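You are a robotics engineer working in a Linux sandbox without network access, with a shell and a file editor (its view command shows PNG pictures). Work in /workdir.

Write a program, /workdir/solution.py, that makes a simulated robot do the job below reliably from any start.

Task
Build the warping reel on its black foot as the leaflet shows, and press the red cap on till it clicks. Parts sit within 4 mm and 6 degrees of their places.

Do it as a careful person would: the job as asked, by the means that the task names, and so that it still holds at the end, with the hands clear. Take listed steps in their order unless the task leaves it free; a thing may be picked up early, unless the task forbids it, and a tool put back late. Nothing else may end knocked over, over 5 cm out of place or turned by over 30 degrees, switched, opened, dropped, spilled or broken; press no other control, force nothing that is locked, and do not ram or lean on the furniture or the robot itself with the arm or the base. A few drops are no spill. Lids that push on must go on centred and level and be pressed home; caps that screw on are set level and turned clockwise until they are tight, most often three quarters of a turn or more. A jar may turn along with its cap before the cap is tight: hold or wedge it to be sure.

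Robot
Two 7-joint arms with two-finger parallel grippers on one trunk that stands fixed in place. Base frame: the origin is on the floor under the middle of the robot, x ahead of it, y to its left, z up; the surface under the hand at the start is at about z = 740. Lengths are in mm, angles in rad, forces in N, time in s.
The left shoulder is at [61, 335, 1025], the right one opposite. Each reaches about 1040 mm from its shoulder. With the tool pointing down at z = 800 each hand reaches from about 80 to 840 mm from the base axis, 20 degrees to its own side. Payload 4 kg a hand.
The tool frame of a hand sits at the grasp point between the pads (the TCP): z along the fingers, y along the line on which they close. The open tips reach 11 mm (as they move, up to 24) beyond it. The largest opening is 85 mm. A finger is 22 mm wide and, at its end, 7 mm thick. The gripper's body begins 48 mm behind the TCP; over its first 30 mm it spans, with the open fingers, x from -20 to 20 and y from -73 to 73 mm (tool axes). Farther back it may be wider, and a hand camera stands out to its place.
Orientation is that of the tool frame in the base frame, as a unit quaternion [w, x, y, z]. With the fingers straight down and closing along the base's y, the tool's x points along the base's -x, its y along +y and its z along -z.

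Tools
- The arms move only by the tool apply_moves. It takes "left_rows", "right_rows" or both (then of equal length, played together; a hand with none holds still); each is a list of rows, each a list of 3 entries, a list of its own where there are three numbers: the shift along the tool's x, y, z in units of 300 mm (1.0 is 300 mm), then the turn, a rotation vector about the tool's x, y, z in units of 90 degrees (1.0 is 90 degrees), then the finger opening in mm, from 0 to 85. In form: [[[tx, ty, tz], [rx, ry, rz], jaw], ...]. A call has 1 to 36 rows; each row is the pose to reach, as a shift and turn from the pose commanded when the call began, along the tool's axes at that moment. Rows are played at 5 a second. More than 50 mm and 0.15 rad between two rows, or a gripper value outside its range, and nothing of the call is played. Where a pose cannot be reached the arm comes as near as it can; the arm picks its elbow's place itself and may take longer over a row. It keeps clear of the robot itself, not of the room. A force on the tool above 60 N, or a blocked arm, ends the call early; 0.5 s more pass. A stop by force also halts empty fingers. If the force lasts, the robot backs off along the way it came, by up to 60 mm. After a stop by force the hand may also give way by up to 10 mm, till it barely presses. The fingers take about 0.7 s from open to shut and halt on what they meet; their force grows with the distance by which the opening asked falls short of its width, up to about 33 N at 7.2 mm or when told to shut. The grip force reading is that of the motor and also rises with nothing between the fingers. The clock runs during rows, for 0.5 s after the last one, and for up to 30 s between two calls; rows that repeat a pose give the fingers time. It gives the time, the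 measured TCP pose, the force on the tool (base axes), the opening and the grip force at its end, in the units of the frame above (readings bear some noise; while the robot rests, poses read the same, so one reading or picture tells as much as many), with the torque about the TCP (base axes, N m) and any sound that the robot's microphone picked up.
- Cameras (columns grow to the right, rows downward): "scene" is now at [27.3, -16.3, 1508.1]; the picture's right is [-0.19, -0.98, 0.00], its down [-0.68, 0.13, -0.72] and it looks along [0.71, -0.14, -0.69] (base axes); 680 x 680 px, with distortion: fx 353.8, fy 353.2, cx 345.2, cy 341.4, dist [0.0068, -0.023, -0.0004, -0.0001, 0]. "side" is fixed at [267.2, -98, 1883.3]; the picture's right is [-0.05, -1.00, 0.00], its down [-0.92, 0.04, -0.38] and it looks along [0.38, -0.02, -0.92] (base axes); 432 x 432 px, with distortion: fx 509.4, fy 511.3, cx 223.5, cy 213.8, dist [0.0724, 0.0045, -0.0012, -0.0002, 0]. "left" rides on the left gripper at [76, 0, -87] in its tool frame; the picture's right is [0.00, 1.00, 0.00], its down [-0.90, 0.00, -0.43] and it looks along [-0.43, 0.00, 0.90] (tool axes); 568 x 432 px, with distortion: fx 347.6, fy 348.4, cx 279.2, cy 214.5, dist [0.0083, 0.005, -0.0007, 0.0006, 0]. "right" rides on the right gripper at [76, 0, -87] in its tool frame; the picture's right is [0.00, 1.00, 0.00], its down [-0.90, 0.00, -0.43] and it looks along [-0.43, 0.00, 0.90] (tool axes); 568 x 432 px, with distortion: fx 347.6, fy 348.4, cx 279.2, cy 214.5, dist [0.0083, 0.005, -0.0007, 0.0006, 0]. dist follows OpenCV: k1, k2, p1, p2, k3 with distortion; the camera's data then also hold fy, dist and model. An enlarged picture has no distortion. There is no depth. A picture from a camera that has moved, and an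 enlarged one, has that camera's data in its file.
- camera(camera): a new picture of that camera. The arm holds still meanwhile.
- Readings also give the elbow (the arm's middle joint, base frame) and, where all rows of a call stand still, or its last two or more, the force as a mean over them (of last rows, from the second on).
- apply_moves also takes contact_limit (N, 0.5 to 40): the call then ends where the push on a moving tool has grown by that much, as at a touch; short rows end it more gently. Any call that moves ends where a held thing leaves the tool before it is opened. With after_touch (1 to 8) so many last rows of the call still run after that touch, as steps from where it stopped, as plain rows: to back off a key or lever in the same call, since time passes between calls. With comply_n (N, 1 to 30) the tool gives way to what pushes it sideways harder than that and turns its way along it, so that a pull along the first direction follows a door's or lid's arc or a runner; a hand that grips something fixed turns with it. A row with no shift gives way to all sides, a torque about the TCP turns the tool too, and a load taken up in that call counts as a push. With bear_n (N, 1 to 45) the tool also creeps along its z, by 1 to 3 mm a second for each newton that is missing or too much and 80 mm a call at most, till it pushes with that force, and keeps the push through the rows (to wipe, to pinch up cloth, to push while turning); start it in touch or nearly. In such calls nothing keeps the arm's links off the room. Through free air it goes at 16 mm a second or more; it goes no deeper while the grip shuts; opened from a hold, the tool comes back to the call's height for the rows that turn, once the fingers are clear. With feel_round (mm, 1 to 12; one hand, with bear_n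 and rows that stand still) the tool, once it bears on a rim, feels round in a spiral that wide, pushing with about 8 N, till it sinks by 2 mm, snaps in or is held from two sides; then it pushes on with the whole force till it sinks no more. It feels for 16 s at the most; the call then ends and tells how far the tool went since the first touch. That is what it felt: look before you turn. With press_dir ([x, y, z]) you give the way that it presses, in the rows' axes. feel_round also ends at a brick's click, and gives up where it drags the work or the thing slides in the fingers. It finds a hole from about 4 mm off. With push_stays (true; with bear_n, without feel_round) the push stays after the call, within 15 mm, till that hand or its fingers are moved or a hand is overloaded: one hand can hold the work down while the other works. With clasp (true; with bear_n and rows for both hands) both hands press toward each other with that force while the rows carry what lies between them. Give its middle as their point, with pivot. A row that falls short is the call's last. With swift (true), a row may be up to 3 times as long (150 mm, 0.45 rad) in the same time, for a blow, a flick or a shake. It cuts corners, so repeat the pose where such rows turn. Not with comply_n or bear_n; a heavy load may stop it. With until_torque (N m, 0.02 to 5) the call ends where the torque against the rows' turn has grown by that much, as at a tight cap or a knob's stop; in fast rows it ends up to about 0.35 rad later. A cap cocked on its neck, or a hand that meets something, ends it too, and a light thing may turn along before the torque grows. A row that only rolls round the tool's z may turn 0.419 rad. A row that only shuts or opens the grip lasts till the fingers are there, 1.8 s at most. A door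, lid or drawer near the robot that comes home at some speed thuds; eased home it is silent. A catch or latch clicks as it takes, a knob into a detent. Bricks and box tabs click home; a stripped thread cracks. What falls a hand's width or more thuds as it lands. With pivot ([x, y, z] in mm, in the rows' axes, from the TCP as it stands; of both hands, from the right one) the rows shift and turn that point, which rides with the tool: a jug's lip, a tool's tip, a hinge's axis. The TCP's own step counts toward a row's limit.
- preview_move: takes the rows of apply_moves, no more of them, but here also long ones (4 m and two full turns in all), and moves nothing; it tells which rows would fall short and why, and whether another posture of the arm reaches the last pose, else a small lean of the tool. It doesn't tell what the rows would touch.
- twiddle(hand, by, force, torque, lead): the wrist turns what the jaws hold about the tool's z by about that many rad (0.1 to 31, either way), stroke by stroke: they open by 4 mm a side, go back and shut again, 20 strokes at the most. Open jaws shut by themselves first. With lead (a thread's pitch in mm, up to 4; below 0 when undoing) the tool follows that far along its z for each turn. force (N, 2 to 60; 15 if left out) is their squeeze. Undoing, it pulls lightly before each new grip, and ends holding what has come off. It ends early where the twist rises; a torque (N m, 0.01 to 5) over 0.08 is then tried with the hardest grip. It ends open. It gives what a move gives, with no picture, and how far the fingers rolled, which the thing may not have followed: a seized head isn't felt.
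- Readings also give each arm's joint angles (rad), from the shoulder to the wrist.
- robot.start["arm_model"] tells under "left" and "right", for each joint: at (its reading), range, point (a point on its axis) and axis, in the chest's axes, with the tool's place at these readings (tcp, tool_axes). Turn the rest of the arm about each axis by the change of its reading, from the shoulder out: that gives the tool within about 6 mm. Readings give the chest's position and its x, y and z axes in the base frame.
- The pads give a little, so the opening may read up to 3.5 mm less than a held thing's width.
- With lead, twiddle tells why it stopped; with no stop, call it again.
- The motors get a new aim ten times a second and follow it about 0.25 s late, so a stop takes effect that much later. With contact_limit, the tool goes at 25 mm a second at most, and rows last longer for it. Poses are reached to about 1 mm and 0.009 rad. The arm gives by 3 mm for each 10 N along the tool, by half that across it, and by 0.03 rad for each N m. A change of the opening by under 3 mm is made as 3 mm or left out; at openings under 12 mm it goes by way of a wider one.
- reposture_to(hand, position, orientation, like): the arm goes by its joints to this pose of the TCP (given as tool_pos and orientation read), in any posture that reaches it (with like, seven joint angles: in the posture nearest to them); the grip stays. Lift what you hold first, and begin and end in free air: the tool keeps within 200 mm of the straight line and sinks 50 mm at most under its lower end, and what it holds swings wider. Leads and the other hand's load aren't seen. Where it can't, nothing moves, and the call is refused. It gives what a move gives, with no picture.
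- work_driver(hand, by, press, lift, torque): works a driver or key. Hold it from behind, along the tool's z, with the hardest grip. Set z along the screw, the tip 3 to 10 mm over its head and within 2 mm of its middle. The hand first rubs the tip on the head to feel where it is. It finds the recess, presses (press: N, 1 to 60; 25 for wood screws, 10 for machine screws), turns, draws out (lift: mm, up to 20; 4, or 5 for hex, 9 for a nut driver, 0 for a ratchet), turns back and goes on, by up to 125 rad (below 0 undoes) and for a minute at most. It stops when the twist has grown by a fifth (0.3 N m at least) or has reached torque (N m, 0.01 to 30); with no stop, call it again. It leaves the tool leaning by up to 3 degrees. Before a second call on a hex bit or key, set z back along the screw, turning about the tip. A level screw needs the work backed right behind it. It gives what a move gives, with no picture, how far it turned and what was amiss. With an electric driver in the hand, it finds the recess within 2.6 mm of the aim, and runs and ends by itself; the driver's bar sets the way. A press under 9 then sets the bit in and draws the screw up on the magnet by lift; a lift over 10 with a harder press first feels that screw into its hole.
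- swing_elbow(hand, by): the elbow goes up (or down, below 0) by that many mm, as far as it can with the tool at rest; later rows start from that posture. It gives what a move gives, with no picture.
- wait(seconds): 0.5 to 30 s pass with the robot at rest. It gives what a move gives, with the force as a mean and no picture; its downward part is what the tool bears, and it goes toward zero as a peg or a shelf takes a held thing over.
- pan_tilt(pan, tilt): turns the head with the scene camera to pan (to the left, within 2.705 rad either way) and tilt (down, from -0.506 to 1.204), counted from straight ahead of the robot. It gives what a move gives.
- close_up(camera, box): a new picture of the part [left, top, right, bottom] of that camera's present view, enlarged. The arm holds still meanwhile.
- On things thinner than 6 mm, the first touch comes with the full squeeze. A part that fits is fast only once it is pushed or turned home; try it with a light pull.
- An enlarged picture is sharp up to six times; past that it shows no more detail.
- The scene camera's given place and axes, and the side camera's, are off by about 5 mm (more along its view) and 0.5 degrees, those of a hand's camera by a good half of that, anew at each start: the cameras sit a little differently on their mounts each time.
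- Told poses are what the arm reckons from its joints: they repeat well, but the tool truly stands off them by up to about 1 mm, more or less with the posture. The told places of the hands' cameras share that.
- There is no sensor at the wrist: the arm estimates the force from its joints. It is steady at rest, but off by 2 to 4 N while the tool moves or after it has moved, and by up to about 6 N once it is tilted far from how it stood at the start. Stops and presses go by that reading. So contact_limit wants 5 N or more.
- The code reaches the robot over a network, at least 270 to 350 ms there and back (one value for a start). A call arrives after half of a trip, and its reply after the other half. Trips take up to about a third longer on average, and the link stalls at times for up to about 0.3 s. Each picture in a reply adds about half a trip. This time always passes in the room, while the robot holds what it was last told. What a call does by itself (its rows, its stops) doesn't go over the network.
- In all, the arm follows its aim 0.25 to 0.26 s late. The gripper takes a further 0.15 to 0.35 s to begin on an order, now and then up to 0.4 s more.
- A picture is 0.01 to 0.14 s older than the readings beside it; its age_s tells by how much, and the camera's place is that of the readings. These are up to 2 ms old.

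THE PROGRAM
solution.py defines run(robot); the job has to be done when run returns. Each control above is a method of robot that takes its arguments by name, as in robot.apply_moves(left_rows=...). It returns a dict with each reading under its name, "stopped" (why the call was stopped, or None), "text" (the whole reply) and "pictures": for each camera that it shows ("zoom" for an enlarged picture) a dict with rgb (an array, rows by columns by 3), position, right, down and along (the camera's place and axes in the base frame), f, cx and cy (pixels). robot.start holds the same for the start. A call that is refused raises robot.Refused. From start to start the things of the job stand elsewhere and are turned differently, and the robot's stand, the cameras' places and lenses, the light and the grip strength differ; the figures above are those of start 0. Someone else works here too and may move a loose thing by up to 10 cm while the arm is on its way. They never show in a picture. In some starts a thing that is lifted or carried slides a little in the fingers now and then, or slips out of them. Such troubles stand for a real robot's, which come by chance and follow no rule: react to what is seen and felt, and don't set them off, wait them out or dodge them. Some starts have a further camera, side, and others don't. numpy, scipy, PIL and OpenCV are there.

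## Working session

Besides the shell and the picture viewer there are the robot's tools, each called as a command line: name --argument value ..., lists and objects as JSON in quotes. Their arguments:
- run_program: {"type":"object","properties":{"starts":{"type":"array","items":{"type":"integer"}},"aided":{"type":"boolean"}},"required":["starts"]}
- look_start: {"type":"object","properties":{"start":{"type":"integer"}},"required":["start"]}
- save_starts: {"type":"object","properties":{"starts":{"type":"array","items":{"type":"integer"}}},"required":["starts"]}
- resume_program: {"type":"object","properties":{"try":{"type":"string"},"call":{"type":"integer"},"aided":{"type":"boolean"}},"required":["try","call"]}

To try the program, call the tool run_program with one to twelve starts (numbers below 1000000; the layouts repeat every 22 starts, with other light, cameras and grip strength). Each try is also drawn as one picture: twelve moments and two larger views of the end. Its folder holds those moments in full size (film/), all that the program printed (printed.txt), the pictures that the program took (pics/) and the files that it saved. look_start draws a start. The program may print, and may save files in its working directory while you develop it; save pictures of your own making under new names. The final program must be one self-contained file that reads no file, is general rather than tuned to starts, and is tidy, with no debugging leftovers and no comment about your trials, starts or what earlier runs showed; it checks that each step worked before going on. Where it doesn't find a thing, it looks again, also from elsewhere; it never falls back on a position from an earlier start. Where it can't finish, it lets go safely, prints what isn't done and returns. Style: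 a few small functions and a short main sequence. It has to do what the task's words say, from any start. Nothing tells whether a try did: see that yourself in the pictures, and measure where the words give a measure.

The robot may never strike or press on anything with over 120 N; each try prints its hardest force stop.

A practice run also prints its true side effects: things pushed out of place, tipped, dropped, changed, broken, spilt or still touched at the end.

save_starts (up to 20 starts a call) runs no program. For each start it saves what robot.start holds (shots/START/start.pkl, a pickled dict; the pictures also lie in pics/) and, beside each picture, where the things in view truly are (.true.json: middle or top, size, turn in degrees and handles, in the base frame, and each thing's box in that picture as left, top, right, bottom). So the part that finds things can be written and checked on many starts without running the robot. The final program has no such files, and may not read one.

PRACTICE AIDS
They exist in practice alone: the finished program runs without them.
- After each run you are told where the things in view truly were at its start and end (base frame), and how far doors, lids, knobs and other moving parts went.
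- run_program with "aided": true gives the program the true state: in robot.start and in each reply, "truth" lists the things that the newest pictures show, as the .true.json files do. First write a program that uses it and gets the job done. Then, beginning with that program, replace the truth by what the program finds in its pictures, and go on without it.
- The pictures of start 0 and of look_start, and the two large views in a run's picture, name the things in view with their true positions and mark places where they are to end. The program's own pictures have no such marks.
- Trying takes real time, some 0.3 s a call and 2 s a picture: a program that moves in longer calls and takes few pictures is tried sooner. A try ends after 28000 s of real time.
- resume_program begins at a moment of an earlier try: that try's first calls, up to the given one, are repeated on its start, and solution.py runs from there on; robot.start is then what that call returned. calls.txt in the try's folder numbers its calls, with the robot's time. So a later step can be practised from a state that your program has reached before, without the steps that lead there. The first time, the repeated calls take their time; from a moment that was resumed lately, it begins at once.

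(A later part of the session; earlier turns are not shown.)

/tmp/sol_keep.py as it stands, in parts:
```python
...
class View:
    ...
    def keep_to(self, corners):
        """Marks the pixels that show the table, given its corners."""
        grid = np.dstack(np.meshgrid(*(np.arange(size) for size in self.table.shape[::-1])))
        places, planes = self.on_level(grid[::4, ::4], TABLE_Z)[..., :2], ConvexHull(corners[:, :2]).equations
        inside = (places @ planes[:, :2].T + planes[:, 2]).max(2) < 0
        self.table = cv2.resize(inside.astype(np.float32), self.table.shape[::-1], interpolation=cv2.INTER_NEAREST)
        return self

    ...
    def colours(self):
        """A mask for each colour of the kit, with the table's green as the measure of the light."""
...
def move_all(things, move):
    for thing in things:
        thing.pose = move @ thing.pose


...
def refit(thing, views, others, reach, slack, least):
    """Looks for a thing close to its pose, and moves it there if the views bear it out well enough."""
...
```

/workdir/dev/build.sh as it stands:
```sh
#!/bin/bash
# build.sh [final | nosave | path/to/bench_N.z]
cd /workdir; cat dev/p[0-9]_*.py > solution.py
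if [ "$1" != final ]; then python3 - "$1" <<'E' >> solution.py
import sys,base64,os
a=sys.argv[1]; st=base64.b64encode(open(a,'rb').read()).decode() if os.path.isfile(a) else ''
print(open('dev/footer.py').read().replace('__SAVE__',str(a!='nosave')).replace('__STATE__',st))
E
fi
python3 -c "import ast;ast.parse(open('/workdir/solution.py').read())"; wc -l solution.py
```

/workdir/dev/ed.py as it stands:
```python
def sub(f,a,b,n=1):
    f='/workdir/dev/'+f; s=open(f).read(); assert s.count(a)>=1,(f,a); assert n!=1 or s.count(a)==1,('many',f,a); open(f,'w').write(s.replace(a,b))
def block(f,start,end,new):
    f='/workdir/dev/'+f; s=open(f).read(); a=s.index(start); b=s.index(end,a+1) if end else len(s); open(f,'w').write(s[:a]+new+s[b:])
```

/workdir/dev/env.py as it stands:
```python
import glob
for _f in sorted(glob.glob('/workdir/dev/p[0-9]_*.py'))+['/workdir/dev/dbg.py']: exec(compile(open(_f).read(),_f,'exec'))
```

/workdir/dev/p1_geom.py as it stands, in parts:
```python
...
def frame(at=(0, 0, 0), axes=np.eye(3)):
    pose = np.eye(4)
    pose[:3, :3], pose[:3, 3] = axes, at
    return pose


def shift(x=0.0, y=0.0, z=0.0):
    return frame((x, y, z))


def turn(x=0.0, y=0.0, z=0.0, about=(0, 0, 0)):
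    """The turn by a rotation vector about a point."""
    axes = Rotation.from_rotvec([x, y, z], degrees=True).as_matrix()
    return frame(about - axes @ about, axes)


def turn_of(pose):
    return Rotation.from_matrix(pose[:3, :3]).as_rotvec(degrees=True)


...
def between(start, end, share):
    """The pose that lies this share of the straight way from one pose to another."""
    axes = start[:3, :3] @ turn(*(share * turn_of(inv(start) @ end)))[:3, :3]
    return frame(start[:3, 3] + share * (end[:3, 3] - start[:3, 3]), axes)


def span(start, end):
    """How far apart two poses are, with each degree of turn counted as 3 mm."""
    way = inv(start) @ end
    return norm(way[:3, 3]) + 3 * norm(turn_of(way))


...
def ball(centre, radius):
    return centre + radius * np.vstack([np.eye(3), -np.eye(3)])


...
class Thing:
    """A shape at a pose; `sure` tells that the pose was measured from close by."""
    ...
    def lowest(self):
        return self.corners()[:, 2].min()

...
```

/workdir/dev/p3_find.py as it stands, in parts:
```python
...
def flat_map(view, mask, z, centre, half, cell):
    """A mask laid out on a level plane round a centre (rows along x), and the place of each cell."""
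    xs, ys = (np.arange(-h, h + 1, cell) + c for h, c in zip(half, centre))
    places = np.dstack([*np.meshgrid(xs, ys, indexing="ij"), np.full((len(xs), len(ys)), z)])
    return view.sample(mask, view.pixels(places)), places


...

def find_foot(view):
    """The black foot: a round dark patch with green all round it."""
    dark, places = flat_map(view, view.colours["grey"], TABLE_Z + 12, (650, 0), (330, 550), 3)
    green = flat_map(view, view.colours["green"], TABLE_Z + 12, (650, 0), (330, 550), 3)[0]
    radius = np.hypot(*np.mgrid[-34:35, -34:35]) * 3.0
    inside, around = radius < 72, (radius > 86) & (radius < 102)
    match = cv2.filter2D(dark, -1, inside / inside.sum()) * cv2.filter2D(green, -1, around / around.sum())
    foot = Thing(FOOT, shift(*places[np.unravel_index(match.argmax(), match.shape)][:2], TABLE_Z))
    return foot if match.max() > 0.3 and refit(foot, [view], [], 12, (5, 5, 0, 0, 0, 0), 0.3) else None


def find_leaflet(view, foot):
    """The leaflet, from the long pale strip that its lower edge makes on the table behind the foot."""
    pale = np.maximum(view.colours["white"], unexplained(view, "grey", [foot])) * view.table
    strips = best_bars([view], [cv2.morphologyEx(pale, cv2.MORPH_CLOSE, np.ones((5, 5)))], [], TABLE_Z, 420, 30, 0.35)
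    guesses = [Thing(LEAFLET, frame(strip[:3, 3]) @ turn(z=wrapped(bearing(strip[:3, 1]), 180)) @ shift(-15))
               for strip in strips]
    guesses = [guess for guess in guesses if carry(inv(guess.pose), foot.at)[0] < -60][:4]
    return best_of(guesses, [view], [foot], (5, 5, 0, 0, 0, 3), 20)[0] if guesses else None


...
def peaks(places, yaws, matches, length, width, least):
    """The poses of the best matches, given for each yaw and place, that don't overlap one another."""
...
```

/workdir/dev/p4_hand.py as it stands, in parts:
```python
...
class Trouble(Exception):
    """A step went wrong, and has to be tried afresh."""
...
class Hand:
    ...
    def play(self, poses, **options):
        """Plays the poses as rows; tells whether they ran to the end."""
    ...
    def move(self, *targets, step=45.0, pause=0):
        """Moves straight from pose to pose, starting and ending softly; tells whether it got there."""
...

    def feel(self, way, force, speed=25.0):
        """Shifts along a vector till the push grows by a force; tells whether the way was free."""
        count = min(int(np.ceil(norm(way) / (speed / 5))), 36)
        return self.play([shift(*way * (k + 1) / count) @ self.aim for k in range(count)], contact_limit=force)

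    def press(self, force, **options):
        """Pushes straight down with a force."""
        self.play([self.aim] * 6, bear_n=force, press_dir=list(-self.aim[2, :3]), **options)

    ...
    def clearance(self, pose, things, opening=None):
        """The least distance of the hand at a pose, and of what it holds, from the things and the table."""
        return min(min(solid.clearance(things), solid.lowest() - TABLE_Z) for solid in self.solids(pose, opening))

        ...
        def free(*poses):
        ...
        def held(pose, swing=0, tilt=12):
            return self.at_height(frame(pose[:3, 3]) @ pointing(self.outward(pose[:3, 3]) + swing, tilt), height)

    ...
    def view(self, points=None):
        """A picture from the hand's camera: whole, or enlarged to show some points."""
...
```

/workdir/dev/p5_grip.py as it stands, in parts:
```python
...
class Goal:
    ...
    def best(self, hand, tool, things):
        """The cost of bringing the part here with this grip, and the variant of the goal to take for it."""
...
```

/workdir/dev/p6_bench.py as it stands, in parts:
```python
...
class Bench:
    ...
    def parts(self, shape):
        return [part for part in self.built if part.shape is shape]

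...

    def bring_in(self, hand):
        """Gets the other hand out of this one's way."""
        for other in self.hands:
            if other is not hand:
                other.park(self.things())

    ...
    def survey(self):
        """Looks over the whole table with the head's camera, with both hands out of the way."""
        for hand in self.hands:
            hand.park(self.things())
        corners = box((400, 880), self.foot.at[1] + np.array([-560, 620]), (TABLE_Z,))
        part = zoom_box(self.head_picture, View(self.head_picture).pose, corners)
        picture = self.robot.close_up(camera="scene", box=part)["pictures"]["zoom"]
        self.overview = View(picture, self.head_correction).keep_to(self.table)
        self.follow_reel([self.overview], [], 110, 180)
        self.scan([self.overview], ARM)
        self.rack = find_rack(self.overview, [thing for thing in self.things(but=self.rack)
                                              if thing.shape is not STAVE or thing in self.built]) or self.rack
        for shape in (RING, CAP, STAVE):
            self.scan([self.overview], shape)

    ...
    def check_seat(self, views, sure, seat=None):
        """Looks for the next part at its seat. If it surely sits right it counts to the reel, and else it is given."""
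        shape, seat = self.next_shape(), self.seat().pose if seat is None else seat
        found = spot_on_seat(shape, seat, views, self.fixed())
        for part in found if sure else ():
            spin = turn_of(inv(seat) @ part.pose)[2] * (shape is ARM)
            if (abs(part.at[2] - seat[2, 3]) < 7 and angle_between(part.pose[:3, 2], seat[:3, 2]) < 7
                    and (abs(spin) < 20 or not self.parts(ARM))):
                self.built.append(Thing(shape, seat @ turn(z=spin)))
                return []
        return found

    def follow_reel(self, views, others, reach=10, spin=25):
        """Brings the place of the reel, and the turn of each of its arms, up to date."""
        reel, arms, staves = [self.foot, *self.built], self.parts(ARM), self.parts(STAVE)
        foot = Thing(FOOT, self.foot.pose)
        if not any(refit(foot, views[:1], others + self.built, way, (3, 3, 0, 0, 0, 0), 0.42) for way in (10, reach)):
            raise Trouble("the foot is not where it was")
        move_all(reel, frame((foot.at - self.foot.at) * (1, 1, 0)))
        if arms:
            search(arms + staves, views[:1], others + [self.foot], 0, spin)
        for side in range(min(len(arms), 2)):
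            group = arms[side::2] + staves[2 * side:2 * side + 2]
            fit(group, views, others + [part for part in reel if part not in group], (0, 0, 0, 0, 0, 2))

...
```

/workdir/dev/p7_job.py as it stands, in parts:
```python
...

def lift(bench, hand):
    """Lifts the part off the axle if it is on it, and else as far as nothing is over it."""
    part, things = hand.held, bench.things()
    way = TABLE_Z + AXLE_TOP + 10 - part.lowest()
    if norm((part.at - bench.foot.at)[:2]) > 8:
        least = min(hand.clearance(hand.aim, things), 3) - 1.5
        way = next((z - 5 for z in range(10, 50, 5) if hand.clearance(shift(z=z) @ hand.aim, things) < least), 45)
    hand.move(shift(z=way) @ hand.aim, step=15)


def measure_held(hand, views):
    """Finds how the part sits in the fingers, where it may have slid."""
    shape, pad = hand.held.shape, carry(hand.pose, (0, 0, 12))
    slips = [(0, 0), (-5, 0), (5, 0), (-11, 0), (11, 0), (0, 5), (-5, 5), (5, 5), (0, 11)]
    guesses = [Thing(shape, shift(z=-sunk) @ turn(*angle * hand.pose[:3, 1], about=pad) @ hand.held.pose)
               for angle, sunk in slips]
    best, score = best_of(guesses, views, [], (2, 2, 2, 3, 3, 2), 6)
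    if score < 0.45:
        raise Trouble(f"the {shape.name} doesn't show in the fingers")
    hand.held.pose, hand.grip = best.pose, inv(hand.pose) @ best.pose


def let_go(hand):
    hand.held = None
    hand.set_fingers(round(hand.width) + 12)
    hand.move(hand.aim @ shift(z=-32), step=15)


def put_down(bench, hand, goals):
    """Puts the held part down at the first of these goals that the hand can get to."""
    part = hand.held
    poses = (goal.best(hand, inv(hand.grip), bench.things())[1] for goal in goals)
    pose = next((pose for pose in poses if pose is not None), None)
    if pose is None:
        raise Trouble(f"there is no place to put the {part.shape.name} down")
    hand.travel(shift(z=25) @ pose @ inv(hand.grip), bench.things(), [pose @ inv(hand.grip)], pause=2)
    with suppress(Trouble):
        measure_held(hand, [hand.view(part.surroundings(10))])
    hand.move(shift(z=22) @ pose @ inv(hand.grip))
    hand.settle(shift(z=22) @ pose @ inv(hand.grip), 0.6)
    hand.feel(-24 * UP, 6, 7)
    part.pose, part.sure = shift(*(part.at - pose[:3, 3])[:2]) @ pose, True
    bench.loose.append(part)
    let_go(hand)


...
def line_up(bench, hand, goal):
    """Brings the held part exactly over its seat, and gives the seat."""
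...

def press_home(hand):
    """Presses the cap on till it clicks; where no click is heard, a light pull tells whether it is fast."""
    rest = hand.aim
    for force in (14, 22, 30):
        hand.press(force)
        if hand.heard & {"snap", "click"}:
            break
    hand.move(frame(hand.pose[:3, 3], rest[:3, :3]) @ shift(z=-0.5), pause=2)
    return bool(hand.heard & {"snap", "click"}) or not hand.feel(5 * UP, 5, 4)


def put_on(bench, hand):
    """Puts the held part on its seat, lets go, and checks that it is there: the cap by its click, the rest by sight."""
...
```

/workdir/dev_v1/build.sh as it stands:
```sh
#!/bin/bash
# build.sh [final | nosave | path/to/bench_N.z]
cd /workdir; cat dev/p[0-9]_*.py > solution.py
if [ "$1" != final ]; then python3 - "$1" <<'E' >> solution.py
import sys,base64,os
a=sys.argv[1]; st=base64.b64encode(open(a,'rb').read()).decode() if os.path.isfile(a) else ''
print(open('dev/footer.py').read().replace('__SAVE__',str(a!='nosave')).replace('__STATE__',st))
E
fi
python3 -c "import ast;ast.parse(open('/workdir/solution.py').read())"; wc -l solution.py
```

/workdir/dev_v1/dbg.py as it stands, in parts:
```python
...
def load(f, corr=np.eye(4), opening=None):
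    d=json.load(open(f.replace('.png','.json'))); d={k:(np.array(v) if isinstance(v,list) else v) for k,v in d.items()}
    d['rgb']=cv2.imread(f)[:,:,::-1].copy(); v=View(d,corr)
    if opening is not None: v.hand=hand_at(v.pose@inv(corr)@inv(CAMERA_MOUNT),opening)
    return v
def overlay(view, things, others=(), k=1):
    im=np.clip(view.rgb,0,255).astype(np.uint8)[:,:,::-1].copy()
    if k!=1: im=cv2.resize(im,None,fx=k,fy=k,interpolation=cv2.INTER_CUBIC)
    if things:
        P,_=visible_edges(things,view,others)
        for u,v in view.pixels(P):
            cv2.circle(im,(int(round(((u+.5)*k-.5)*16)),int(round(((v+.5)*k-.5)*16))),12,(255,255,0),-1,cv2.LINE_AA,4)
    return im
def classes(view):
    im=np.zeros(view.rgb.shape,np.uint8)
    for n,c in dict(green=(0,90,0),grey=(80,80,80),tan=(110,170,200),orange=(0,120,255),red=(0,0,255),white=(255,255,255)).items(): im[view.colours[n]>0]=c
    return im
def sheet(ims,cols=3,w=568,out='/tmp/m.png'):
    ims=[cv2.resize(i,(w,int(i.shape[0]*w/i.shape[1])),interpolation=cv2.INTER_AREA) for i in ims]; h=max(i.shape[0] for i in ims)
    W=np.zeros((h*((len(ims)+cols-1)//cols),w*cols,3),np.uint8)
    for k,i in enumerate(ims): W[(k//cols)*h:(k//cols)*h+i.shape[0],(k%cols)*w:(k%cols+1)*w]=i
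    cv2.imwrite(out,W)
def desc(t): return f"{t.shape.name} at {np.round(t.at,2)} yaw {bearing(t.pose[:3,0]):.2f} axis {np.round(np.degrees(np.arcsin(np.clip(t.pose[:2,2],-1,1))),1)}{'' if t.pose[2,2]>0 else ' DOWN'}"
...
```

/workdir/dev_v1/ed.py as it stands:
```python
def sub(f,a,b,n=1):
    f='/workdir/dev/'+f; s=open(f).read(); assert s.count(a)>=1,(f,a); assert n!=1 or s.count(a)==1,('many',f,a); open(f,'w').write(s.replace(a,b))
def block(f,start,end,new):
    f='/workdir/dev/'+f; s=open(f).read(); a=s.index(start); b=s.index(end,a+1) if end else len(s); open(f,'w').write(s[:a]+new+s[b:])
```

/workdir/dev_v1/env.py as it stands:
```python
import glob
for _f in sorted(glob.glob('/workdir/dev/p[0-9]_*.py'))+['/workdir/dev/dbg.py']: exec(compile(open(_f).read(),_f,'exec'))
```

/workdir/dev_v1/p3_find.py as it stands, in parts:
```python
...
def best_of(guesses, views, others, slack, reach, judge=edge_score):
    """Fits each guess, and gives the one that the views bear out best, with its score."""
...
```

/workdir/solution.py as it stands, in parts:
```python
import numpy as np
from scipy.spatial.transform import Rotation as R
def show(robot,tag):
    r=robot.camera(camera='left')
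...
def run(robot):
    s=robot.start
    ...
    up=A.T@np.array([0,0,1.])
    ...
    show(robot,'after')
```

resume_program --try "013_start12" --call 111 --aided true

```text
start 12: the program ran to its end; ended at 291 s after 2 calls; force stops 0; side effects: wr arm1 is still touched; picture: runs/015_start12/film.png
truly, at the start (base frame, mm): reel foot middle [545.0, -25.0, 841.0], turned 126.0 degrees; cross arm middle [608.0, 156.0, 755.0], turned 1.0 degrees; cross arm middle [607.0, 212.0, 755.0], turned 1.0 degrees; cross arm middle [606.0, 268.0, 755.0], turned 1.0 degrees; cross arm middle [604.0, 324.0, 755.0], turned 1.0 degrees; reel stave middle [603.0, -282.0, 824.0], turned -88.0 degrees; reel stave middle [605.0, -342.0, 824.0], turned -88.0 degrees; reel stave middle [661.0, -279.0, 824.0], turned -88.0 degrees; reel stave middle [663.0, -339.0, 824.0], turned -88.0 degrees; white bearing ring middle [642.0, -400.0, 748.0], turned -129.0 degrees; red end cap middle [635.0, -214.0, 751.0], turned 163.0 degrees; stave rack middle [594.0, -312.0, 752.0], turned -88.0 degrees; arm board middle [606.0, 240.0, 743.0], turned -89.0 degrees; warping reel leaflet middle [855.0, -129.0, 873.0], turned -92.0 degrees
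truly, at the end (base frame, mm): reel foot middle [545.0, -25.0, 841.0], turned 126.0 degrees; cross arm middle [545.0, -25.0, 783.0], turned -79.0 degrees; cross arm middle [544.0, -25.0, 784.0], turned 11.0 degrees; cross arm middle [606.0, 268.0, 755.0], turned 1.0 degrees; cross arm middle [604.0, 324.0, 755.0], turned 1.0 degrees; reel stave middle [603.0, -282.0, 824.0], turned -88.0 degrees; reel stave middle [605.0, -342.0, 824.0], turned -88.0 degrees; reel stave middle [661.0, -279.0, 824.0], turned -88.0 degrees; reel stave middle [663.0, -339.0, 824.0], turned -88.0 degrees; white bearing ring middle [545.0, -26.0, 770.0], turned -128.0 degrees; red end cap middle [635.0, -214.0, 751.0], turned 163.0 degrees; arm board middle [606.0, 240.0, 743.0], turned -89.0 degrees; stave rack middle [594.0, -312.0, 752.0], turned -88.0 degrees; warping reel leaflet middle [855.0, -129.0, 873.0], turned -92.0 degrees
time: 290.1
left_tool_pos: [491.9, -35.0, 801.0]
left_orientation: [-0.035, 0.959, 0.092, 0.266]
left_ft_force: [0.2, 1.3, 2.2]
left_mean force: [1.61, 0.25, 6.92]
left_moment: [-0.2, -0.1, -0.02]
left_gripper_width: 25.9
left_grasp_force: 26.3
left_joint angles: [0.656, 0.869, -0.499, 1.698, 1.283, 0.923, -2.131]
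left_elbow: [317.0, 139.8, 1299.1]
right_tool_pos: [400.1, -559.9, 1029.9]
right_orientation: [0.032, 0.958, -0.257, 0.127]
right_ft_force: [3.0, 0.9, 0.7]
right_mean force: [2.81, 1.12, 0.95]
right_moment: [0.01, 0.46, -0.05]
right_gripper_width: 64.0
right_grasp_force: 0.1
right_joint angles: [-0.648, 0.091, -0.03, 1.854, -0.033, 0.935, 0.108]
right_elbow: [87.1, -356.9, 1444.0]
left joints allow a turn about the tool's z of: [5.236, -2.793]
the left tool went since the first touch: [0.3, -0.8, -8.8]
chest position: [-0.1, 0.0, 1024.7]
chest axes: [[1.0, 0.0, 0.0], [0.0, 1.0, 0.0], [0.0, 0.0, 1.0]]
head pan, tilt: [0.0, 0.85]
stopped in row 6 (left hand): it sank and bears again, or is held from two sides; the commanded pose is now the measured one
{'stopped': 'stopped in row 6 (left hand): it sank and bears again, or is held from two sides; the commanded pose is now the measured one', 'time': 290.1, 'the left tool went since the first touch': [0.3, -0.8, -8.8], 'head pan, tilt': [0.0, 0.85], 'stopped in row 6 (left hand)': 'it sank and bears again, or is held from two sides; the commanded pose is now the measured one'}
after [('reel foot', [545.0, -25.0, 841.0], 126.0, 0), ('cross arm', [545.0, -25.0, 783.0], -79.0, 0), ('cross arm', [544.0, -25.0, 784.0], 11.0, 179)]
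```

```bash
cd /workdir; cut -c1-260 runs/010_start0/printed.txt | tail -22; sed -n '/^def lower/,/^def put_on/p' runs/010_start0/solution.py | head -60; grep -h "lowered\|stopped" runs/011_start1/printed.txt runs/008*/printed.txt | cut -c1-140
```

```text
right_grasp_force: 32.6
right None [ 0.29030801  0.35550754 -1.63866214]
time: 143.6
left_tool_pos: [399.2, 559.8, 1030.0]
left_orientation: [-0.034, 0.958, 0.256, 0.125]
left_ft_force: [0.6, 1.3, 0.3]
left_moment: [-0.16, 0.04, 0.07]
left_gripper_width: 85.3
left_grasp_force: 0.1
left_joint angles: [-0.749, 0.096, -0.15, 1.848, -0.003, 0.939, 0.082]
left_elbow: [84.9, 361.1, 1444.1]
right_tool_pos: [686.4, -139.2, 958.6]
right_orientation: [-0.028, 0.975, 0.123, 0.18]
right_ft_force: [-6.5, -2.4, 23.5]
right_moment: [0.05, 0.16, 0.07]
right_gripper_width: 21.5
right_grasp_force: 32.7
right_joint angles: [0.08, 0.681, -0.398, 1.293, 0.36, 0.862, -0.286]
right_elbow None [ 0.40739804  0.35237215 -1.66707478]
[148s #77]    fit check_seated cap [692.6, -137.1, 940.1] yaw -165.0 lean [-0.5, 0.3] 0.82
[150s #78] SAVED 1 built
[156s #80] END wall 172 cpu 3
def lower(hand, seat):
    """Lowers the held part; gives how far over its seat it ends."""
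    def left():
        return hand.held.at[2] - seat[2, 3]

    def down_to(height, force, speed):
        off = (seat[:3, 3] - hand.held.at) * (0.7, 0.7, 1)
        return hand.feel(off + height * UP, force, speed)

    if not hand.feel(-min(left() + 0.5, 34) * UP, 7, 10):
        return left()
    while left() > 16:
        if not down_to(max(left() - 45, 14), 10, 25):
            return left()
    if left() > 0:
        down_to(-0.8, 7, 10)
    return left()


def let_go(hand):
    hand.set_fingers(round(hand.width) + 12)
    hand.held = None
    hand.move(hand.aim @ shift(z=-32), step=15)


def check_seated(bench, hand, shape, seat):
    """Looks whether the part that was let go sits in its place, and if so counts it to the reel."""
    part = Thing(shape, seat)
    views = [hand.view(None if shape is ARM else ball(carry(seat, 55 * UP * (shape is STAVE)), 40))]
    search([part], views, bench.fixed(), 3, 8 * (shape is ARM))
    score = fit([part], views, bench.fixed(), (2, 2, 4, 2, 2, 3 * (shape is ARM)))
    if score < 0.4 or abs(part.at[2] - seat[2, 3]) > 3.5 or angle_between(part.pose[:3, 2], seat[:3, 2]) > 5:
        raise Trouble(f"the {shape.name} doesn't sit in its place")
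    part.pose = seat @ turn(z=turn_of(inv(seat) @ part.pose)[2] * (shape is ARM))
    bench.built.append(part)


def press_cap(hand, seat):
    down = hand.aim[:3, :3].T @ -UP
    for force in (12, 20, 28):
        hand.play([hand.aim] * 6, bear_n=force, press_dir=list(down))
        print(hand.readings["text"][:600], hand.readings.get("sound"), hand.held.at - seat[:3, 3])
        hand.view(ball(seat[:3, 3], 30))
    hand.feel(4 * UP, 8, 5)
    print(hand.readings["text"][:600], hand.readings.get("sound"), hand.held.at - seat[:3, 3])


def put_on(bench, hand):
[243s #74] lowered: True off [-0.1  0.   0.8] [3.3, -0.3, 2.4]
[329s #106] lowered: True off [-0.1 -0.6 -0.5] [0.5, -1.3, 4.6]
[384s #132] lowered: True off [ 0.7 -0.  -0.9] [-1.0, 1.3, 1.7]
[434s #156] lowered: True off [ 0.7  0.1 -0.2] [0.0, -0.4, 0.9]
[479s #179] lowered: True off [-0.3  0.4 -0.5] [2.0, -0.8, 0.3]
[524s #202] lowered: True off [ 0.  -0.6 -1.3] [2.0, -0.9, 1.5]
[728s #255]    stopped: stopped in row 7 (right hand): the force on the tool changed by as much as was asked; the commanded pose now l
[261s #140]    stopped: stopped in row 11 (left hand): the held thing left the tool; the commanded pose is now the measured one
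[312s #168] lowered: left -0.1 off [ 0.2 -0.1 -0.1] [0.9, 1.8, -1.5]
[364s #198] lowered: left -0.5 off [-0.6 -0.  -0.5] [0.2, 0.0, 0.5]
[412s #229] lowered: left -0.7 off [-0.  -0.3 -0.7] [0.3, 0.5, 0.1]
[452s #254] lowered: left -1.0 off [ 0.1  0.8 -1. ] [0.7, -1.3, 1.8]
[494s #281] lowered: left -0.9 off [ 0.1  0.1 -0.9] [-0.5, -1.0, -0.9]
[561s #319] lowered: left -0.9 off [ 0.1  0.2 -0.9] [-2.9, 0.9, -1.2]
```

```bash
cd /workdir; cat > /tmp/t24.py <<'E'
exec(open('/workdir/dev/env.py').read())
import zlib
D=pickle.loads(zlib.decompress(open('runs/013_start12/bench_113.z','rb').read()))
v=load('runs/013_start12/pics/144_zoom.png',D['hc']).keep_to(D['table'])
f=find_foot(v); print(f and desc(f))
for n in ('127_left','113_left','095_left'):
    w=load(f'runs/013_start12/pics/{n}.png',D['hands']['left'][2],26); g=find_foot(w); print(n,g and desc(g))
sheet([overlay(v,[f] if f else []),classes(v)],2,680)
E
python3 /tmp/t24.py
```

```text
foot at [535.7  536.81 740.  ] yaw 0.00 axis [-0.  0.]
127_left None
113_left foot at [545.51 -24.89 740.  ] yaw -0.00 axis [ 0. -0.]
095_left None
```

```bash
cd /workdir; grep -n -i "snap\|sound\|stopped\|lowered\|None \[" runs/010_start0/printed.txt | cut -c1-260
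```

```text
11:[135s #67] lowered: left 0.4 off [-0.3  0.1  0.4] [-0.6, 0.4, 4.0]
12:[135s #68]    SOUND snap
30:right_ None [-0.17279164  0.03033704 -0.67316714]
48:right_j None [-0.01616168  0.09956125 -0.81437805]
66:right None [ 0.29030801  0.35550754 -1.63866214]
83:right_elbow None [ 0.40739804  0.35237215 -1.66707478]
```

View /tmp/m.png

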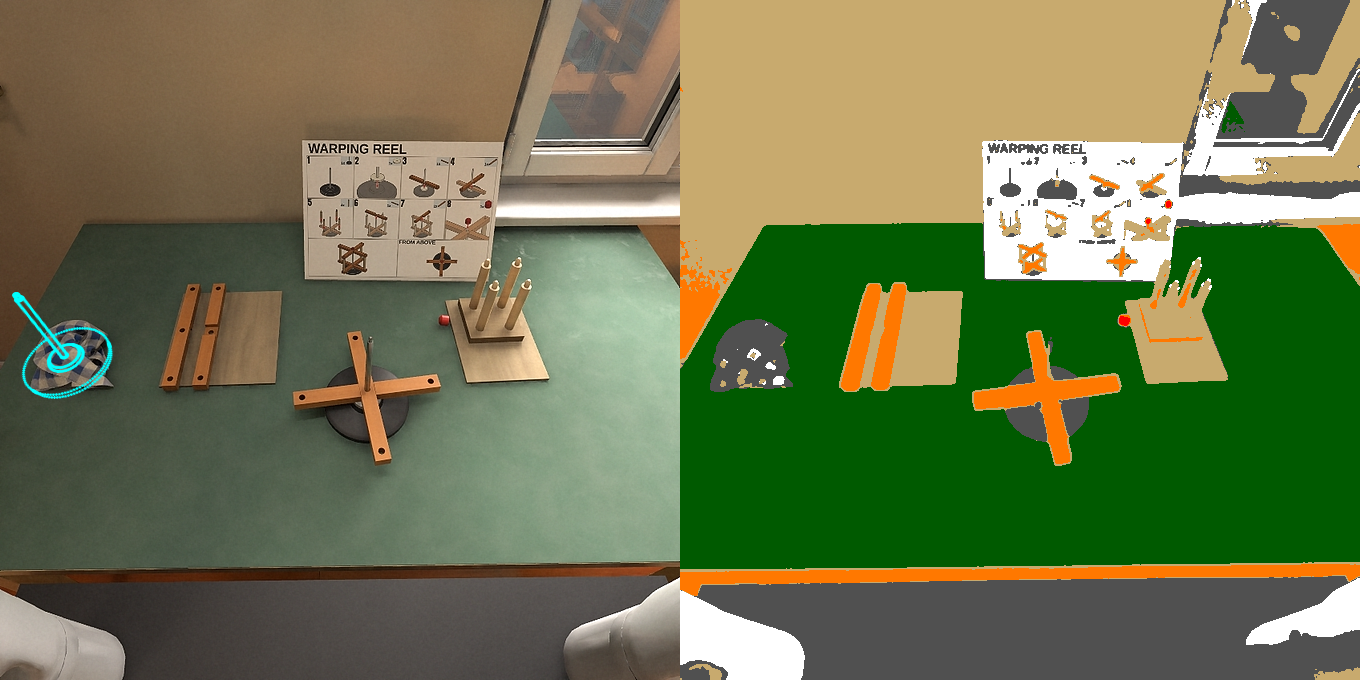

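```bash
cd /workdir/dev; python3 - <<'E'
from ed import *
block('p3_find.py','def find_foot','def find_leaflet','''def dark_discs(view, centre, half):
    """Places round a centre where the foot may stand: round, largely dark patches with green round them."""
    dark, places = flat_map(view, view.colours["grey"], TABLE_Z + 13, centre, np.add(half, 100), 3)
    green = flat_map(view, view.colours["green"], TABLE_Z + 13, centre, np.add(half, 100), 3)[0]
    radius = np.hypot(*np.mgrid[-34:35, -34:35]) * 3.0
    inside, around = (ring / ring.sum() for ring in (radius < 76, (radius > 82) & (radius < 96)))
    match = (cv2.filter2D(1 - green, -1, inside) ** 3 * cv2.filter2D(green, -1, around)
             * np.sqrt(np.abs(cv2.filter2D(dark, -1, inside))) * (np.abs(places[..., :2] - centre) < half).all(2))
    return [pose[:3, 3] - 13 * UP for pose in peaks(places.reshape(-1, 3), np.zeros(1), [match.ravel()], 30, 18, 0.2)]


def find_foot(view):
    guesses = [Thing(FOOT, frame(place)) for place in dark_discs(view, (650, 0), (330, 550))]
    foot, score = best_of(guesses, [view], [], (5, 5, 0, 0, 0, 0), 12) if guesses else (None, 0)
    return foot if score > 0.42 else None


''')
block('p6_bench.py','    def follow_reel','        if arms:','''    def follow_reel(self, views, others, spin=25):
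        """Brings the place of the reel, and the turn of each of its arms, up to date."""
        reel, arms, staves = [self.foot, *self.built], self.parts(ARM), self.parts(STAVE)
        for place in [self.foot.at, *dark_discs(views[0], self.foot.at[:2], (130, 130))]:
            foot, *built = (Thing(thing.shape, frame(place - self.foot.at) @ thing.pose) for thing in reel)
            if refit(foot, views[:1], others + built, 12, (3, 3, 0, 0, 0, 0), 0.42):
                break
        else:
            raise Trouble("the foot is not where it was")
        move_all(reel, frame((foot.at - self.foot.at) * (1, 1, 0)))
''')
sub('p6_bench.py','self.follow_reel([self.overview], [], 110, 180)','self.follow_reel([self.overview], [], 180)')
sub('p6_bench.py','abs(part.at[2] - seat[2, 3]) < 7 and','abs(part.at[2] - seat[2, 3]) < 5 and')
sub('p6_bench.py','''    def bring_in(self, hand):''','''    def on_axle(self, part):
        """Whether a part is well down the axle, where it would jam if it were simply pulled up."""
        return (part.shape in (RING, ARM) and norm((part.at - self.foot.at)[:2]) < 8
                and part.at[2] < TABLE_Z + UPPER_CROSS - 10)

    def bring_in(self, hand):''')
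block('p7_job.py','def lift(','def measure_held','''def lift(bench, hand):
    """Lifts the part as far as nothing is over it, unless it is on the axle."""
    things = bench.things()
    if norm((hand.held.at - bench.foot.at)[:2]) > 8:
        least = min(hand.clearance(hand.aim, things), 3) - 1.5
        way = next((z - 5 for z in range(10, 50, 5) if hand.clearance(shift(z=z) @ hand.aim, things) < least), 45)
        hand.move(shift(z=way) @ hand.aim, step=15)
    elif not bench.on_axle(hand.held):
        hand.feel((TABLE_Z + AXLE_TOP + 10 - hand.held.lowest()) * UP, 8)


''')
block('p7_job.py','def lower(','def press_home','''def line_up_on_axle(bench, hand):
    """Levels a held part that is on the axle already, raises it clear of its seat and turns it; gives the seat."""
    part = hand.held
    measure_held(hand, [hand.view(), hand.view(ball(part.at, 32))])
    seat = min(bench.seat().variants, key=partial(span, part.pose))
    level = frame((*seat[:2, 3], part.at[2]), seat[:3, :3]) @ turn(z=turn_of(inv(seat) @ part.pose)[2])
    rise = max(seat[2, 3] + 21 - part.at[2], 2)
    for pose in (level, shift(z=rise) @ level, frame(level[:3, 3] + rise * UP, seat[:3, :3])):
        if not hand.feel_to(pose @ inv(hand.grip), 9):
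            raise Trouble(f"the {part.shape.name} is stuck on the axle")
    return seat


def lower(hand, seat):
    """Lowers the held part onto its seat, feeling round where it catches on an edge; tells whether it got there."""
    def left():
        return hand.held.at[2] - seat[2, 3]

    entered = left() - 34
    stages = [(entered, 7, 10), *((height, 10, 25) for height in np.arange(15, entered - 20, 45)[::-1])]
    for height, force, speed in stages * (entered > 15) + [(-1.5, 7, 10)]:
        for catches in range(3):
            way = (seat[:3, 3] - hand.held.at) * (0.7, 0.7, 1) + height * UP
            if way[2] > -2.5 or hand.feel(way, force, speed) or left() < 4:
                break
            if catches == 2:
                return False
            hand.press(9, feel_round=2 + catches)
            seat = frame((*hand.held.at[:2], seat[2, 3]))
    return True


''')
block('p7_job.py','def put_on(','    let_go(hand)\n    if shape is CAP','''def put_on(bench, hand):
    """Puts the held part on its seat, lets go, and checks that it is there: the cap by its click, the rest by sight."""
    shape, count = hand.held.shape, len(bench.built)
    seat = line_up_on_axle(bench, hand) if bench.on_axle(hand.held) else line_up(bench, hand, bench.seat())
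    over = hand.aim
    hand.heard.clear()
    if not (lower(hand, seat) and (shape is not CAP or press_home(hand))):
        if not bench.on_axle(hand.held):
            hand.feel((over[2, 3] - hand.aim[2, 3]) * UP, 8)
        raise Trouble(f"the {shape.name} doesn't go home")
''')
sub('p7_job.py','''    part = hand.held
    poses = (goal.best(''','''    part = hand.held
    if bench.on_axle(part):
        return let_go(hand)
    poses = (goal.best(''')
sub('p7_job.py','"""Puts the held part down at the first of these goals that the hand can get to."""','"""Puts the held part down at the first of these goals that the hand can get to, or leaves it on the axle."""')
block('p4_hand.py','    def feel(','    def press(','''    def feel_to(self, target, force, speed=25.0):
        """Moves toward a pose till the push grows by a force; tells whether the way was free."""
        count = int(np.ceil(span(self.aim, target) / (speed / 5) + 0.01))
        poses = [between(self.aim, target, (k + 1) / count) for k in range(count)]
        return all(self.play(poses[k:k + 36], contact_limit=force) for k in range(0, count, 36))

    def feel(self, way, force, speed=25.0):
        return self.feel_to(frame(way) @ self.aim, force, speed)

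''')
E
cd ..; cat > /tmp/t24.py <<'E'
exec(open('/workdir/dev/env.py').read())
import zlib
D=pickle.loads(zlib.decompress(open('runs/013_start12/bench_113.z','rb').read()))
v=load('runs/013_start12/pics/144_zoom.png',D['hc']).keep_to(D['table'])
f=find_foot(v); print(f and desc(f)); print(np.round(dark_discs(v,(545,-25),(130,130))))
for n in ('127_left','113_left','095_left'):
    w=load(f'runs/013_start12/pics/{n}.png',D['hands']['left'][2],26); print(n,np.round(dark_discs(w,(600,25),(130,130))).tolist())
E
python3 /tmp/t24.py; cat /tmp/t3.py; python3 /tmp/t3.py
```

```text
foot at [445.34 -44.31 740.  ] yaw 0.00 axis [0. 0.]
[[444. -45. 740.]
 [444. -27. 740.]
 [441. -63. 740.]
 [426. -42. 740.]
 [462. -48. 740.]
 [462. -30. 740.]]
127_left [[544.0, -25.0, 740.0]]
113_left [[544.0, -22.0, 740.0], [547.0, -40.0, 740.0], [544.0, -4.0, 740.0], [562.0, -22.0, 740.0], [526.0, -16.0, 740.0], [526.0, 2.0, 740.0], [529.0, -40.0, 740.0], [565.0, -40.0, 740.0]]
095_left [[544.0, -25.0, 740.0], [547.0, -43.0, 740.0], [544.0, -7.0, 740.0]]
exec(open('/workdir/dev/env.py').read())
import pickle,time
ims=[]
for s in range(20):
    d=pickle.load(open(f'shots/{s}/start.pkl','rb')); v=View(d['pictures']['scene'])
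    T={}
    for f in glob.glob(f'shots/{s}/pics/*.true.json'):
        for t in json.load(open(f))['things']: T[t['name']]=t['centre']
    t0=time.time(); foot=find_foot(v); tb=table_outline(v); leaf=foot and find_leaflet(v.keep_to(tb),foot)
    print(s,foot and np.round(foot.at[:2]),T.get('reel foot'),leaf and (np.round(leaf.at[:2]),round(bearing(leaf.pose[:3,0]))),leaf and np.round(carry(inv(leaf.pose),foot.at)),round(time.time()-t0,1))
    if s in (0,3,5,9,11,17): ims.append(classes(v)[180:560])
sheet(ims,3,560)
0 [ 686. -141.] [694.0, -137.0, 841.0] (array([ 856., -111.]), 0) [-170.  -30.    0.] 1.1
1 [616. -41.] [621.0, -50.0, 841.0] (array([759., -92.]), -2) [-145.   47.   -0.] 1.3
2 [ 660. -187.] [649.0, -177.0, 841.0] (array([ 882., -158.]), -1) [-222.  -32.    0.] 1.2
3 [696.  -6.] [695.0, -2.0, 841.0] (array([ 862., -122.]), -1) [-167.  114.   -0.] 1.3
4 [663.  38.] [668.0, 32.0, 841.0] (array([857.,  -1.]), 1) [-193.   43.    0.] 1.3
5 [670. -91.] [671.0, -93.0, 841.0] (array([ 811., -183.]), -1) [-142.   89.   -0.] 1.2
6 [ 605. -112.] None (array([821., -98.]), 1) [-216.  -10.    0.] 1.1
7 [628.  31.] [634.0, 35.0, 841.0] (array([802., -30.]), -2) [-176.   56.    0.] 1.2
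8 [674.  41.] [688.0, 30.0, 841.0] (array([803.,  54.]), 1) [-129.  -10.   -0.] 1.2
9 [677.  17.] [673.0, 16.0, 841.0] (array([818.,  51.]), 1) [-141.  -32.    0.] 1.2
10 [ 597. -153.] None (array([842., -28.]), -6) [-230. -152.    0.] 1.1
11 [656.  53.] [661.0, 52.0, 841.0] (array([858., -37.]), -2) [-204.   82.    0.] 1.3
12 [544. -23.] [545.0, -25.0, 841.0] (array([ 762., -123.]), -1) [-220.   95.   -0.] 1.2
13 [633. -28.] [635.0, -22.0, 841.0] (array([821., -53.]), 0) [-188.   23.   -0.] 1.2
14 [ 680. -107.] [692.0, -118.0, 841.0] (array([ 853., -115.]), 0) [-173.    8.   -0.] 1.2
15 [665.  -5.] None (array([811.,  -1.]), 1) [-147.   -2.    0.] 1.2
16 [ 581. -201.] [581.0, -207.0, 841.0] (array([ 767., -192.]), 2) [-186.   -2.    0.] 1.1
17 [682. -89.] [683.0, -86.0, 841.0] (array([803., -88.]), -1) [-122.   -2.    0.] 1.1
18 [552. -66.] None (array([755., -49.]), 0) [-202.  -17.    0.] 1.0
19 [685. -44.] [686.0, -42.0, 841.0] (array([815., -10.]), -1) [-130.  -35.    0.] 1.1
```

```bash
cd /workdir; sed -i 's/\[match.ravel()\], 30, 18, 0.2)/[match.ravel()], 50, 30, 0.2)/' dev/p3_find.py; cat dev/mockall.sh; nproc; time bash dev/mockall.sh 2>&1 | tail -20; dev/build.sh
```

```text
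cd /workdir; export OMP_NUM_THREADS=1 OPENBLAS_NUM_THREADS=1; (python3 dev/mock.py 0 1 2 3 4 5 7 8 -v > /tmp/mock1.txt 2>&1 &  python3 dev/mock.py 9 11 12 13 14 16 17 19 -v > /tmp/mock2.txt 2>&1; wait); cat /tmp/mock[12].txt | grep -v "take \|put " | awk '/reposture/ {printf "R "; next} /least/ && !/calib/ {printf "%s ", $NF; next} /calib/ {printf "%s | ", $3; next} /^start/ {printf "%s: ", $2; next} {print}'
2
            ~~~~~^^^^^^^^^^^^
  File "/workdir/dev/p7_job.py", line 201, in lower
    for height, force, speed in stages * (entered > 15) + [(-1.5, 7, 10)]:
                                ~~~~~~~^~~~~~~~~~~~~~~~
TypeError: can't multiply sequence by non-int of type 'numpy.bool'
R R 9: 0.61 | Traceback (most recent call last):
  File "/workdir/dev/mock.py", line 89, in <module>
r.least=9                                   ~~~~~~~^^^^^^^^^^^^^^^^^^^^^^^^^
  File "/workdir/dev/p7_job.py", line 268, in persist
    step(failures)
    ~~~~^^^^^^^^^^
  File "/workdir/dev/p7_job.py", line 254, in add_part
    return put_on(bench, hand)
  File "/workdir/dev/p7_job.py", line 230, in put_on
    if not (lower(hand, seat) and (shape is not CAP or press_home(hand))):
            ~~~~~^^^^^^^^^^^^
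  File "/workdir/dev/p7_job.py", line 201, in lower
    for height, force, speed in stages * (entered > 15) + [(-1.5, 7, 10)]:
                                ~~~~~~~^~~~~~~~~~~~~~~~
TypeError: can't multiply sequence by non-int of type 'numpy.bool'
1850 solution.py
real	0m4.206s
user	0m7.826s
sys	0m0.332s
```

```bash
cd /workdir/dev; python3 - <<'E'
from ed import *
sub('p7_job.py','''    stages = [(entered, 7, 10), *((height, 10, 25) for height in np.arange(15, entered - 20, 45)[::-1])]
    for height, force, speed in stages * (entered > 15) + [(-1.5, 7, 10)]:
''','''    stages = [(entered, 7, 10)] if entered > 15 else []
    stages += [(height, 10, 25) for height in np.arange(15, entered - 10, 45)[::-1]] + [(-1.5, 7, 10)]
    for height, force, speed in stages:
''')
E
cd ..; time bash dev/mockall.sh 2>&1 | tail -20; dev/build.sh
```

```text
R R 0: R 0.7 | 0.92 R 0.58 0.65 1.16 1.41 1.28 1.28 0.97 1.0 R 1.1 R    built 10 yaw -80 robot s 433 cpu 13
R R 1: 0.62 | 0.37 R 0.7 R 0.53 R 1.29 1.55 1.32 1.43 0.8 0.89 1.23 R    built 10 yaw -65 robot s 439 cpu 18
R R 2: R 0.68 | 0.89 R 0.57 0.64 1.19 0.99 1.38 1.39 1.05 1.02 R 1.02 R    built 10 yaw 95 robot s 429 cpu 15
R R 3: 0.6 | 1.07 0.47 0.54 1.26 1.27 1.08 1.16 0.8 0.83 R 0.97 R    built 10 yaw -75 robot s 424 cpu 13
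R R 4: 0.57 | 1.1 R 0.65 0.72 R 1.35 1.26 1.14 1.22 R 0.94 0.96 R 0.97 R    built 10 yaw -70 robot s 434 cpu 12
R R 5: 0.68 | 0.44 R 0.57 0.65 1.08 1.44 1.29 1.37 0.6 0.81 R 1.19 R    built 10 yaw -65 robot s 430 cpu 15
R R 7: R 0.48 | 0.49 R 0.56 0.63 R 1.21 1.43 1.23 1.31 R 1.09 0.6 R 0.49 R    built 10 yaw 105 robot s 437 cpu 19
R R 8: 0.57 | 1.05 0.91 1.0 R 1.08 1.38 1.07 1.16 1.31 1.05 R 0.86 R    built 10 yaw -45 robot s 423 cpu 11
R R 9: 0.61 | 0.77 0.78 0.91 R 1.11 1.37 1.16 1.24 R 1.25 0.35 R 0.34 R    built 10 yaw -55 robot s 428 cpu 14
R R 11: 0.53 | 1.07 R 0.63 0.7 R 1.23 1.29 1.13 1.2 R 1.05 0.72 R 0.71 R    built 10 yaw -70 robot s 436 cpu 13
R R 12: R 0.59 | 0.59 R 0.58 R 0.52 R 1.49 1.5 1.28 1.56 R 0.52 0.7 R 0.67 R    built 10 yaw -80 robot s 462 cpu 26
R R 13: 0.59 | 0.41 R 0.51 0.58 1.09 1.44 1.3 1.37 0.31 0.41 0.74 R    built 10 yaw -75 robot s 426 cpu 18
R R 14: R 0.68 | 0.58 0.57 0.65 1.2 0.98 1.24 1.31 1.01 1.04 R 1.05 R    built 10 yaw -80 robot s 441 cpu 19
R R 16: R 0.48 | 0.73 R 0.6 0.55 1.07 1.55 1.55 1.24 R 0.34 0.48 R 0.41 R    built 10 yaw -75 robot s 454 cpu 16
R R 17: 0.67 | 0.62 R 0.93 0.31 1.06 1.53 1.24 1.32 1.01 1.05 R 1.14 R    built 10 yaw -60 robot s 422 cpu 20
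R R 19: 0.65 | 0.44 R 0.54 1.01 R 1.06 1.41 1.19 1.27 1.11 0.75 R 0.75 R    built 10 yaw 125 robot s 425 cpu 15
1851 solution.py
real	2m30.583s
user	4m33.592s
sys	0m1.271s
```

run_program --starts '[2]' --aided true

```text
start 2: the program ran to its end; ended at 752 s after 224 calls; force stops 0; side effects: none; picture: runs/016_start2/film.png
truly, at the start (base frame, mm): reel foot middle [649.0, -177.0, 841.0], turned -119.0 degrees; cross arm middle [701.0, 39.0, 755.0], turned 174.0 degrees; cross arm middle [711.0, 110.0, 755.0], turned -4.0 degrees; cross arm middle [715.0, 166.0, 755.0], turned -4.0 degrees; cross arm middle [718.0, 222.0, 755.0], turned -4.0 degrees; reel stave middle [714.0, -377.0, 824.0], turned -102.0 degrees; reel stave middle [702.0, -436.0, 824.0], turned -102.0 degrees; reel stave middle [771.0, -389.0, 824.0], turned -102.0 degrees; reel stave middle [759.0, -448.0, 824.0], turned -102.0 degrees; white bearing ring middle [638.0, -353.0, 750.0], turned -102.0 degrees; red end cap middle [596.0, -402.0, 755.0], turned -25.0 degrees; arm board middle [713.0, 138.0, 743.0], turned -94.0 degrees
truly, at the end (base frame, mm): reel foot middle [668.0, -121.0, 841.0], turned -122.0 degrees; cross arm middle [669.0, -121.0, 783.0], turned 99.0 degrees; cross arm middle [702.0, 42.0, 755.0], turned 0.0 degrees; cross arm middle [715.0, 166.0, 755.0], turned -4.0 degrees; cross arm middle [718.0, 222.0, 755.0], turned -4.0 degrees; reel stave middle [714.0, -377.0, 824.0], turned -102.0 degrees; reel stave middle [702.0, -436.0, 824.0], turned -102.0 degrees; reel stave middle [771.0, -389.0, 824.0], turned -102.0 degrees; reel stave middle [759.0, -448.0, 824.0], turned -102.0 degrees; white bearing ring middle [669.0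, -121.0, 770.0], turned -44.0 degrees; red end cap middle [596.0, -402.0, 755.0], turned -25.0 degrees; blue towel middle [640.0, 417.0, 766.0], its own corners [[584.0, 330.0, 749.0], [617.0, 385.0, 741.0], [675.0, 500.0, 741.0], [580.0, 380.0, 754.0]], 16% lying open
817.2] head 99 tilt 47
[690s #205]    fit take cross arm [668.7, -124.4, 799.2] yaw -81.4 lean [1.7, -1.2] DOWN True 0.57
[705s #214] TROUBLE the fingers missed the cross arm
[705s #214] took right 38.8 at [675.7, -178.1, 859.5] head 99 tilt 46 [-0.309, 1.141, -0.518, 0.979, -0.347, 1.246, 1.913]
the fingers missed the cross arm
[713s #216]    fit follow_reel foot [667.5, -122.0, 740.0] yaw 0.0 lean [-0.0, -0.0] True 0.65
[713s #216]    seated? cross arm [664.5, -118.8, 800.9] yaw -74.4 lean [-0.4, 0.1] DOWN 0.42 0.68
[713s #216] scan 1 cross arm 
[713s #216]       cross arm [703.4, 41.9, 755.0] yaw -0.5 lean [0.0, 0.0] DOWN False 0.89
[713s #216]       cross arm [720.7, 223.4, 755.0] yaw -3.8 lean [0.0, -0.0] DOWN False 0.85
[713s #216]       cross arm [716.8, 167.0, 755.0] yaw -3.9 lean [-0.0, 0.0] False 0.79
[713s #216]    CPU scan 2.7
[713s #216] scan 1 bearing ring 
[713s #216] scan 1 cap 
[713s #216]       cap [591.1, -404.5, 751.0] yaw 0.0 lean [0.0, 0.0] False 0.49
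[713s #216] scan 1 stave 
[713s #216]       stave [698.5, -440.7, 824.4] yaw -12.4 lean [-0.5, 0.0] False 0.52
[713s #216]       stave [711.3, -381.9, 824.2] yaw -12.4 lean [-0.4, -0.3] False 0.54
[713s #216]       stave [755.5, -453.1, 824.7] yaw -12.4 lean [-0.4, 0.2] False 0.51
[713s #216]       stave [768.7, -394.6, 825.4] yaw -12.4 lean [0.5, -0.2] False 0.59
[713s #216]       rack [694.8, -409.2, 740.0] yaw -12.4 lean [-0.0, 0.0] False 0.83
[726s #220]    fit inspect rack [694.8, -409.2, 740.0] yaw -12.4 lean [-0.0, 0.0] False 0.0
[726s #220]    seated? cross arm [669.4, -122.9, 801.4] yaw -80.6 lean [3.6, 0.4] DOWN 0.53 0.94
[726s #220] scan 2 cross arm sure
[726s #220]       cross arm [669.4, -122.9, 801.4] yaw -80.6 lean [3.6, 0.4] DOWN True 0.53
[726s #220]       cross arm [702.3, 41.8, 756.4] yaw 0.2 lean [-0.1, 0.1] DOWN True 0.85
[726s #220]       cross arm [717.3, 220.7, 757.6] yaw -3.2 lean [-0.3, 1.1] DOWN True 0.81
[726s #220]    CPU scan 4.8
[726s #220] TAKE cross arm [669.4, -122.9, 801.4] yaw -80.6 lean [3.6, 0.4] DOWN at [659.6, -70.7, 819.4] head -81 tilt 35
[744s #223]    fit take cross arm [669.4, -122.9, 801.4] yaw -80.6 lean [3.6, 0.4] DOWN False 0.47
[744s #223] TROUBLE the cross arm is not where it was
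[744s #223] took right 38.8 at [659.8, -71.0, 863.9] head -81 tilt 35 [0.75, 1.216, 0.393, 0.548, 0.213, 1.607, -2.012]
the cross arm is not where it was
Not done: cross arm, stave, stave, stave, stave, cross arm, cross arm, cap
[751s #224] END wall 968 cpu 144
```

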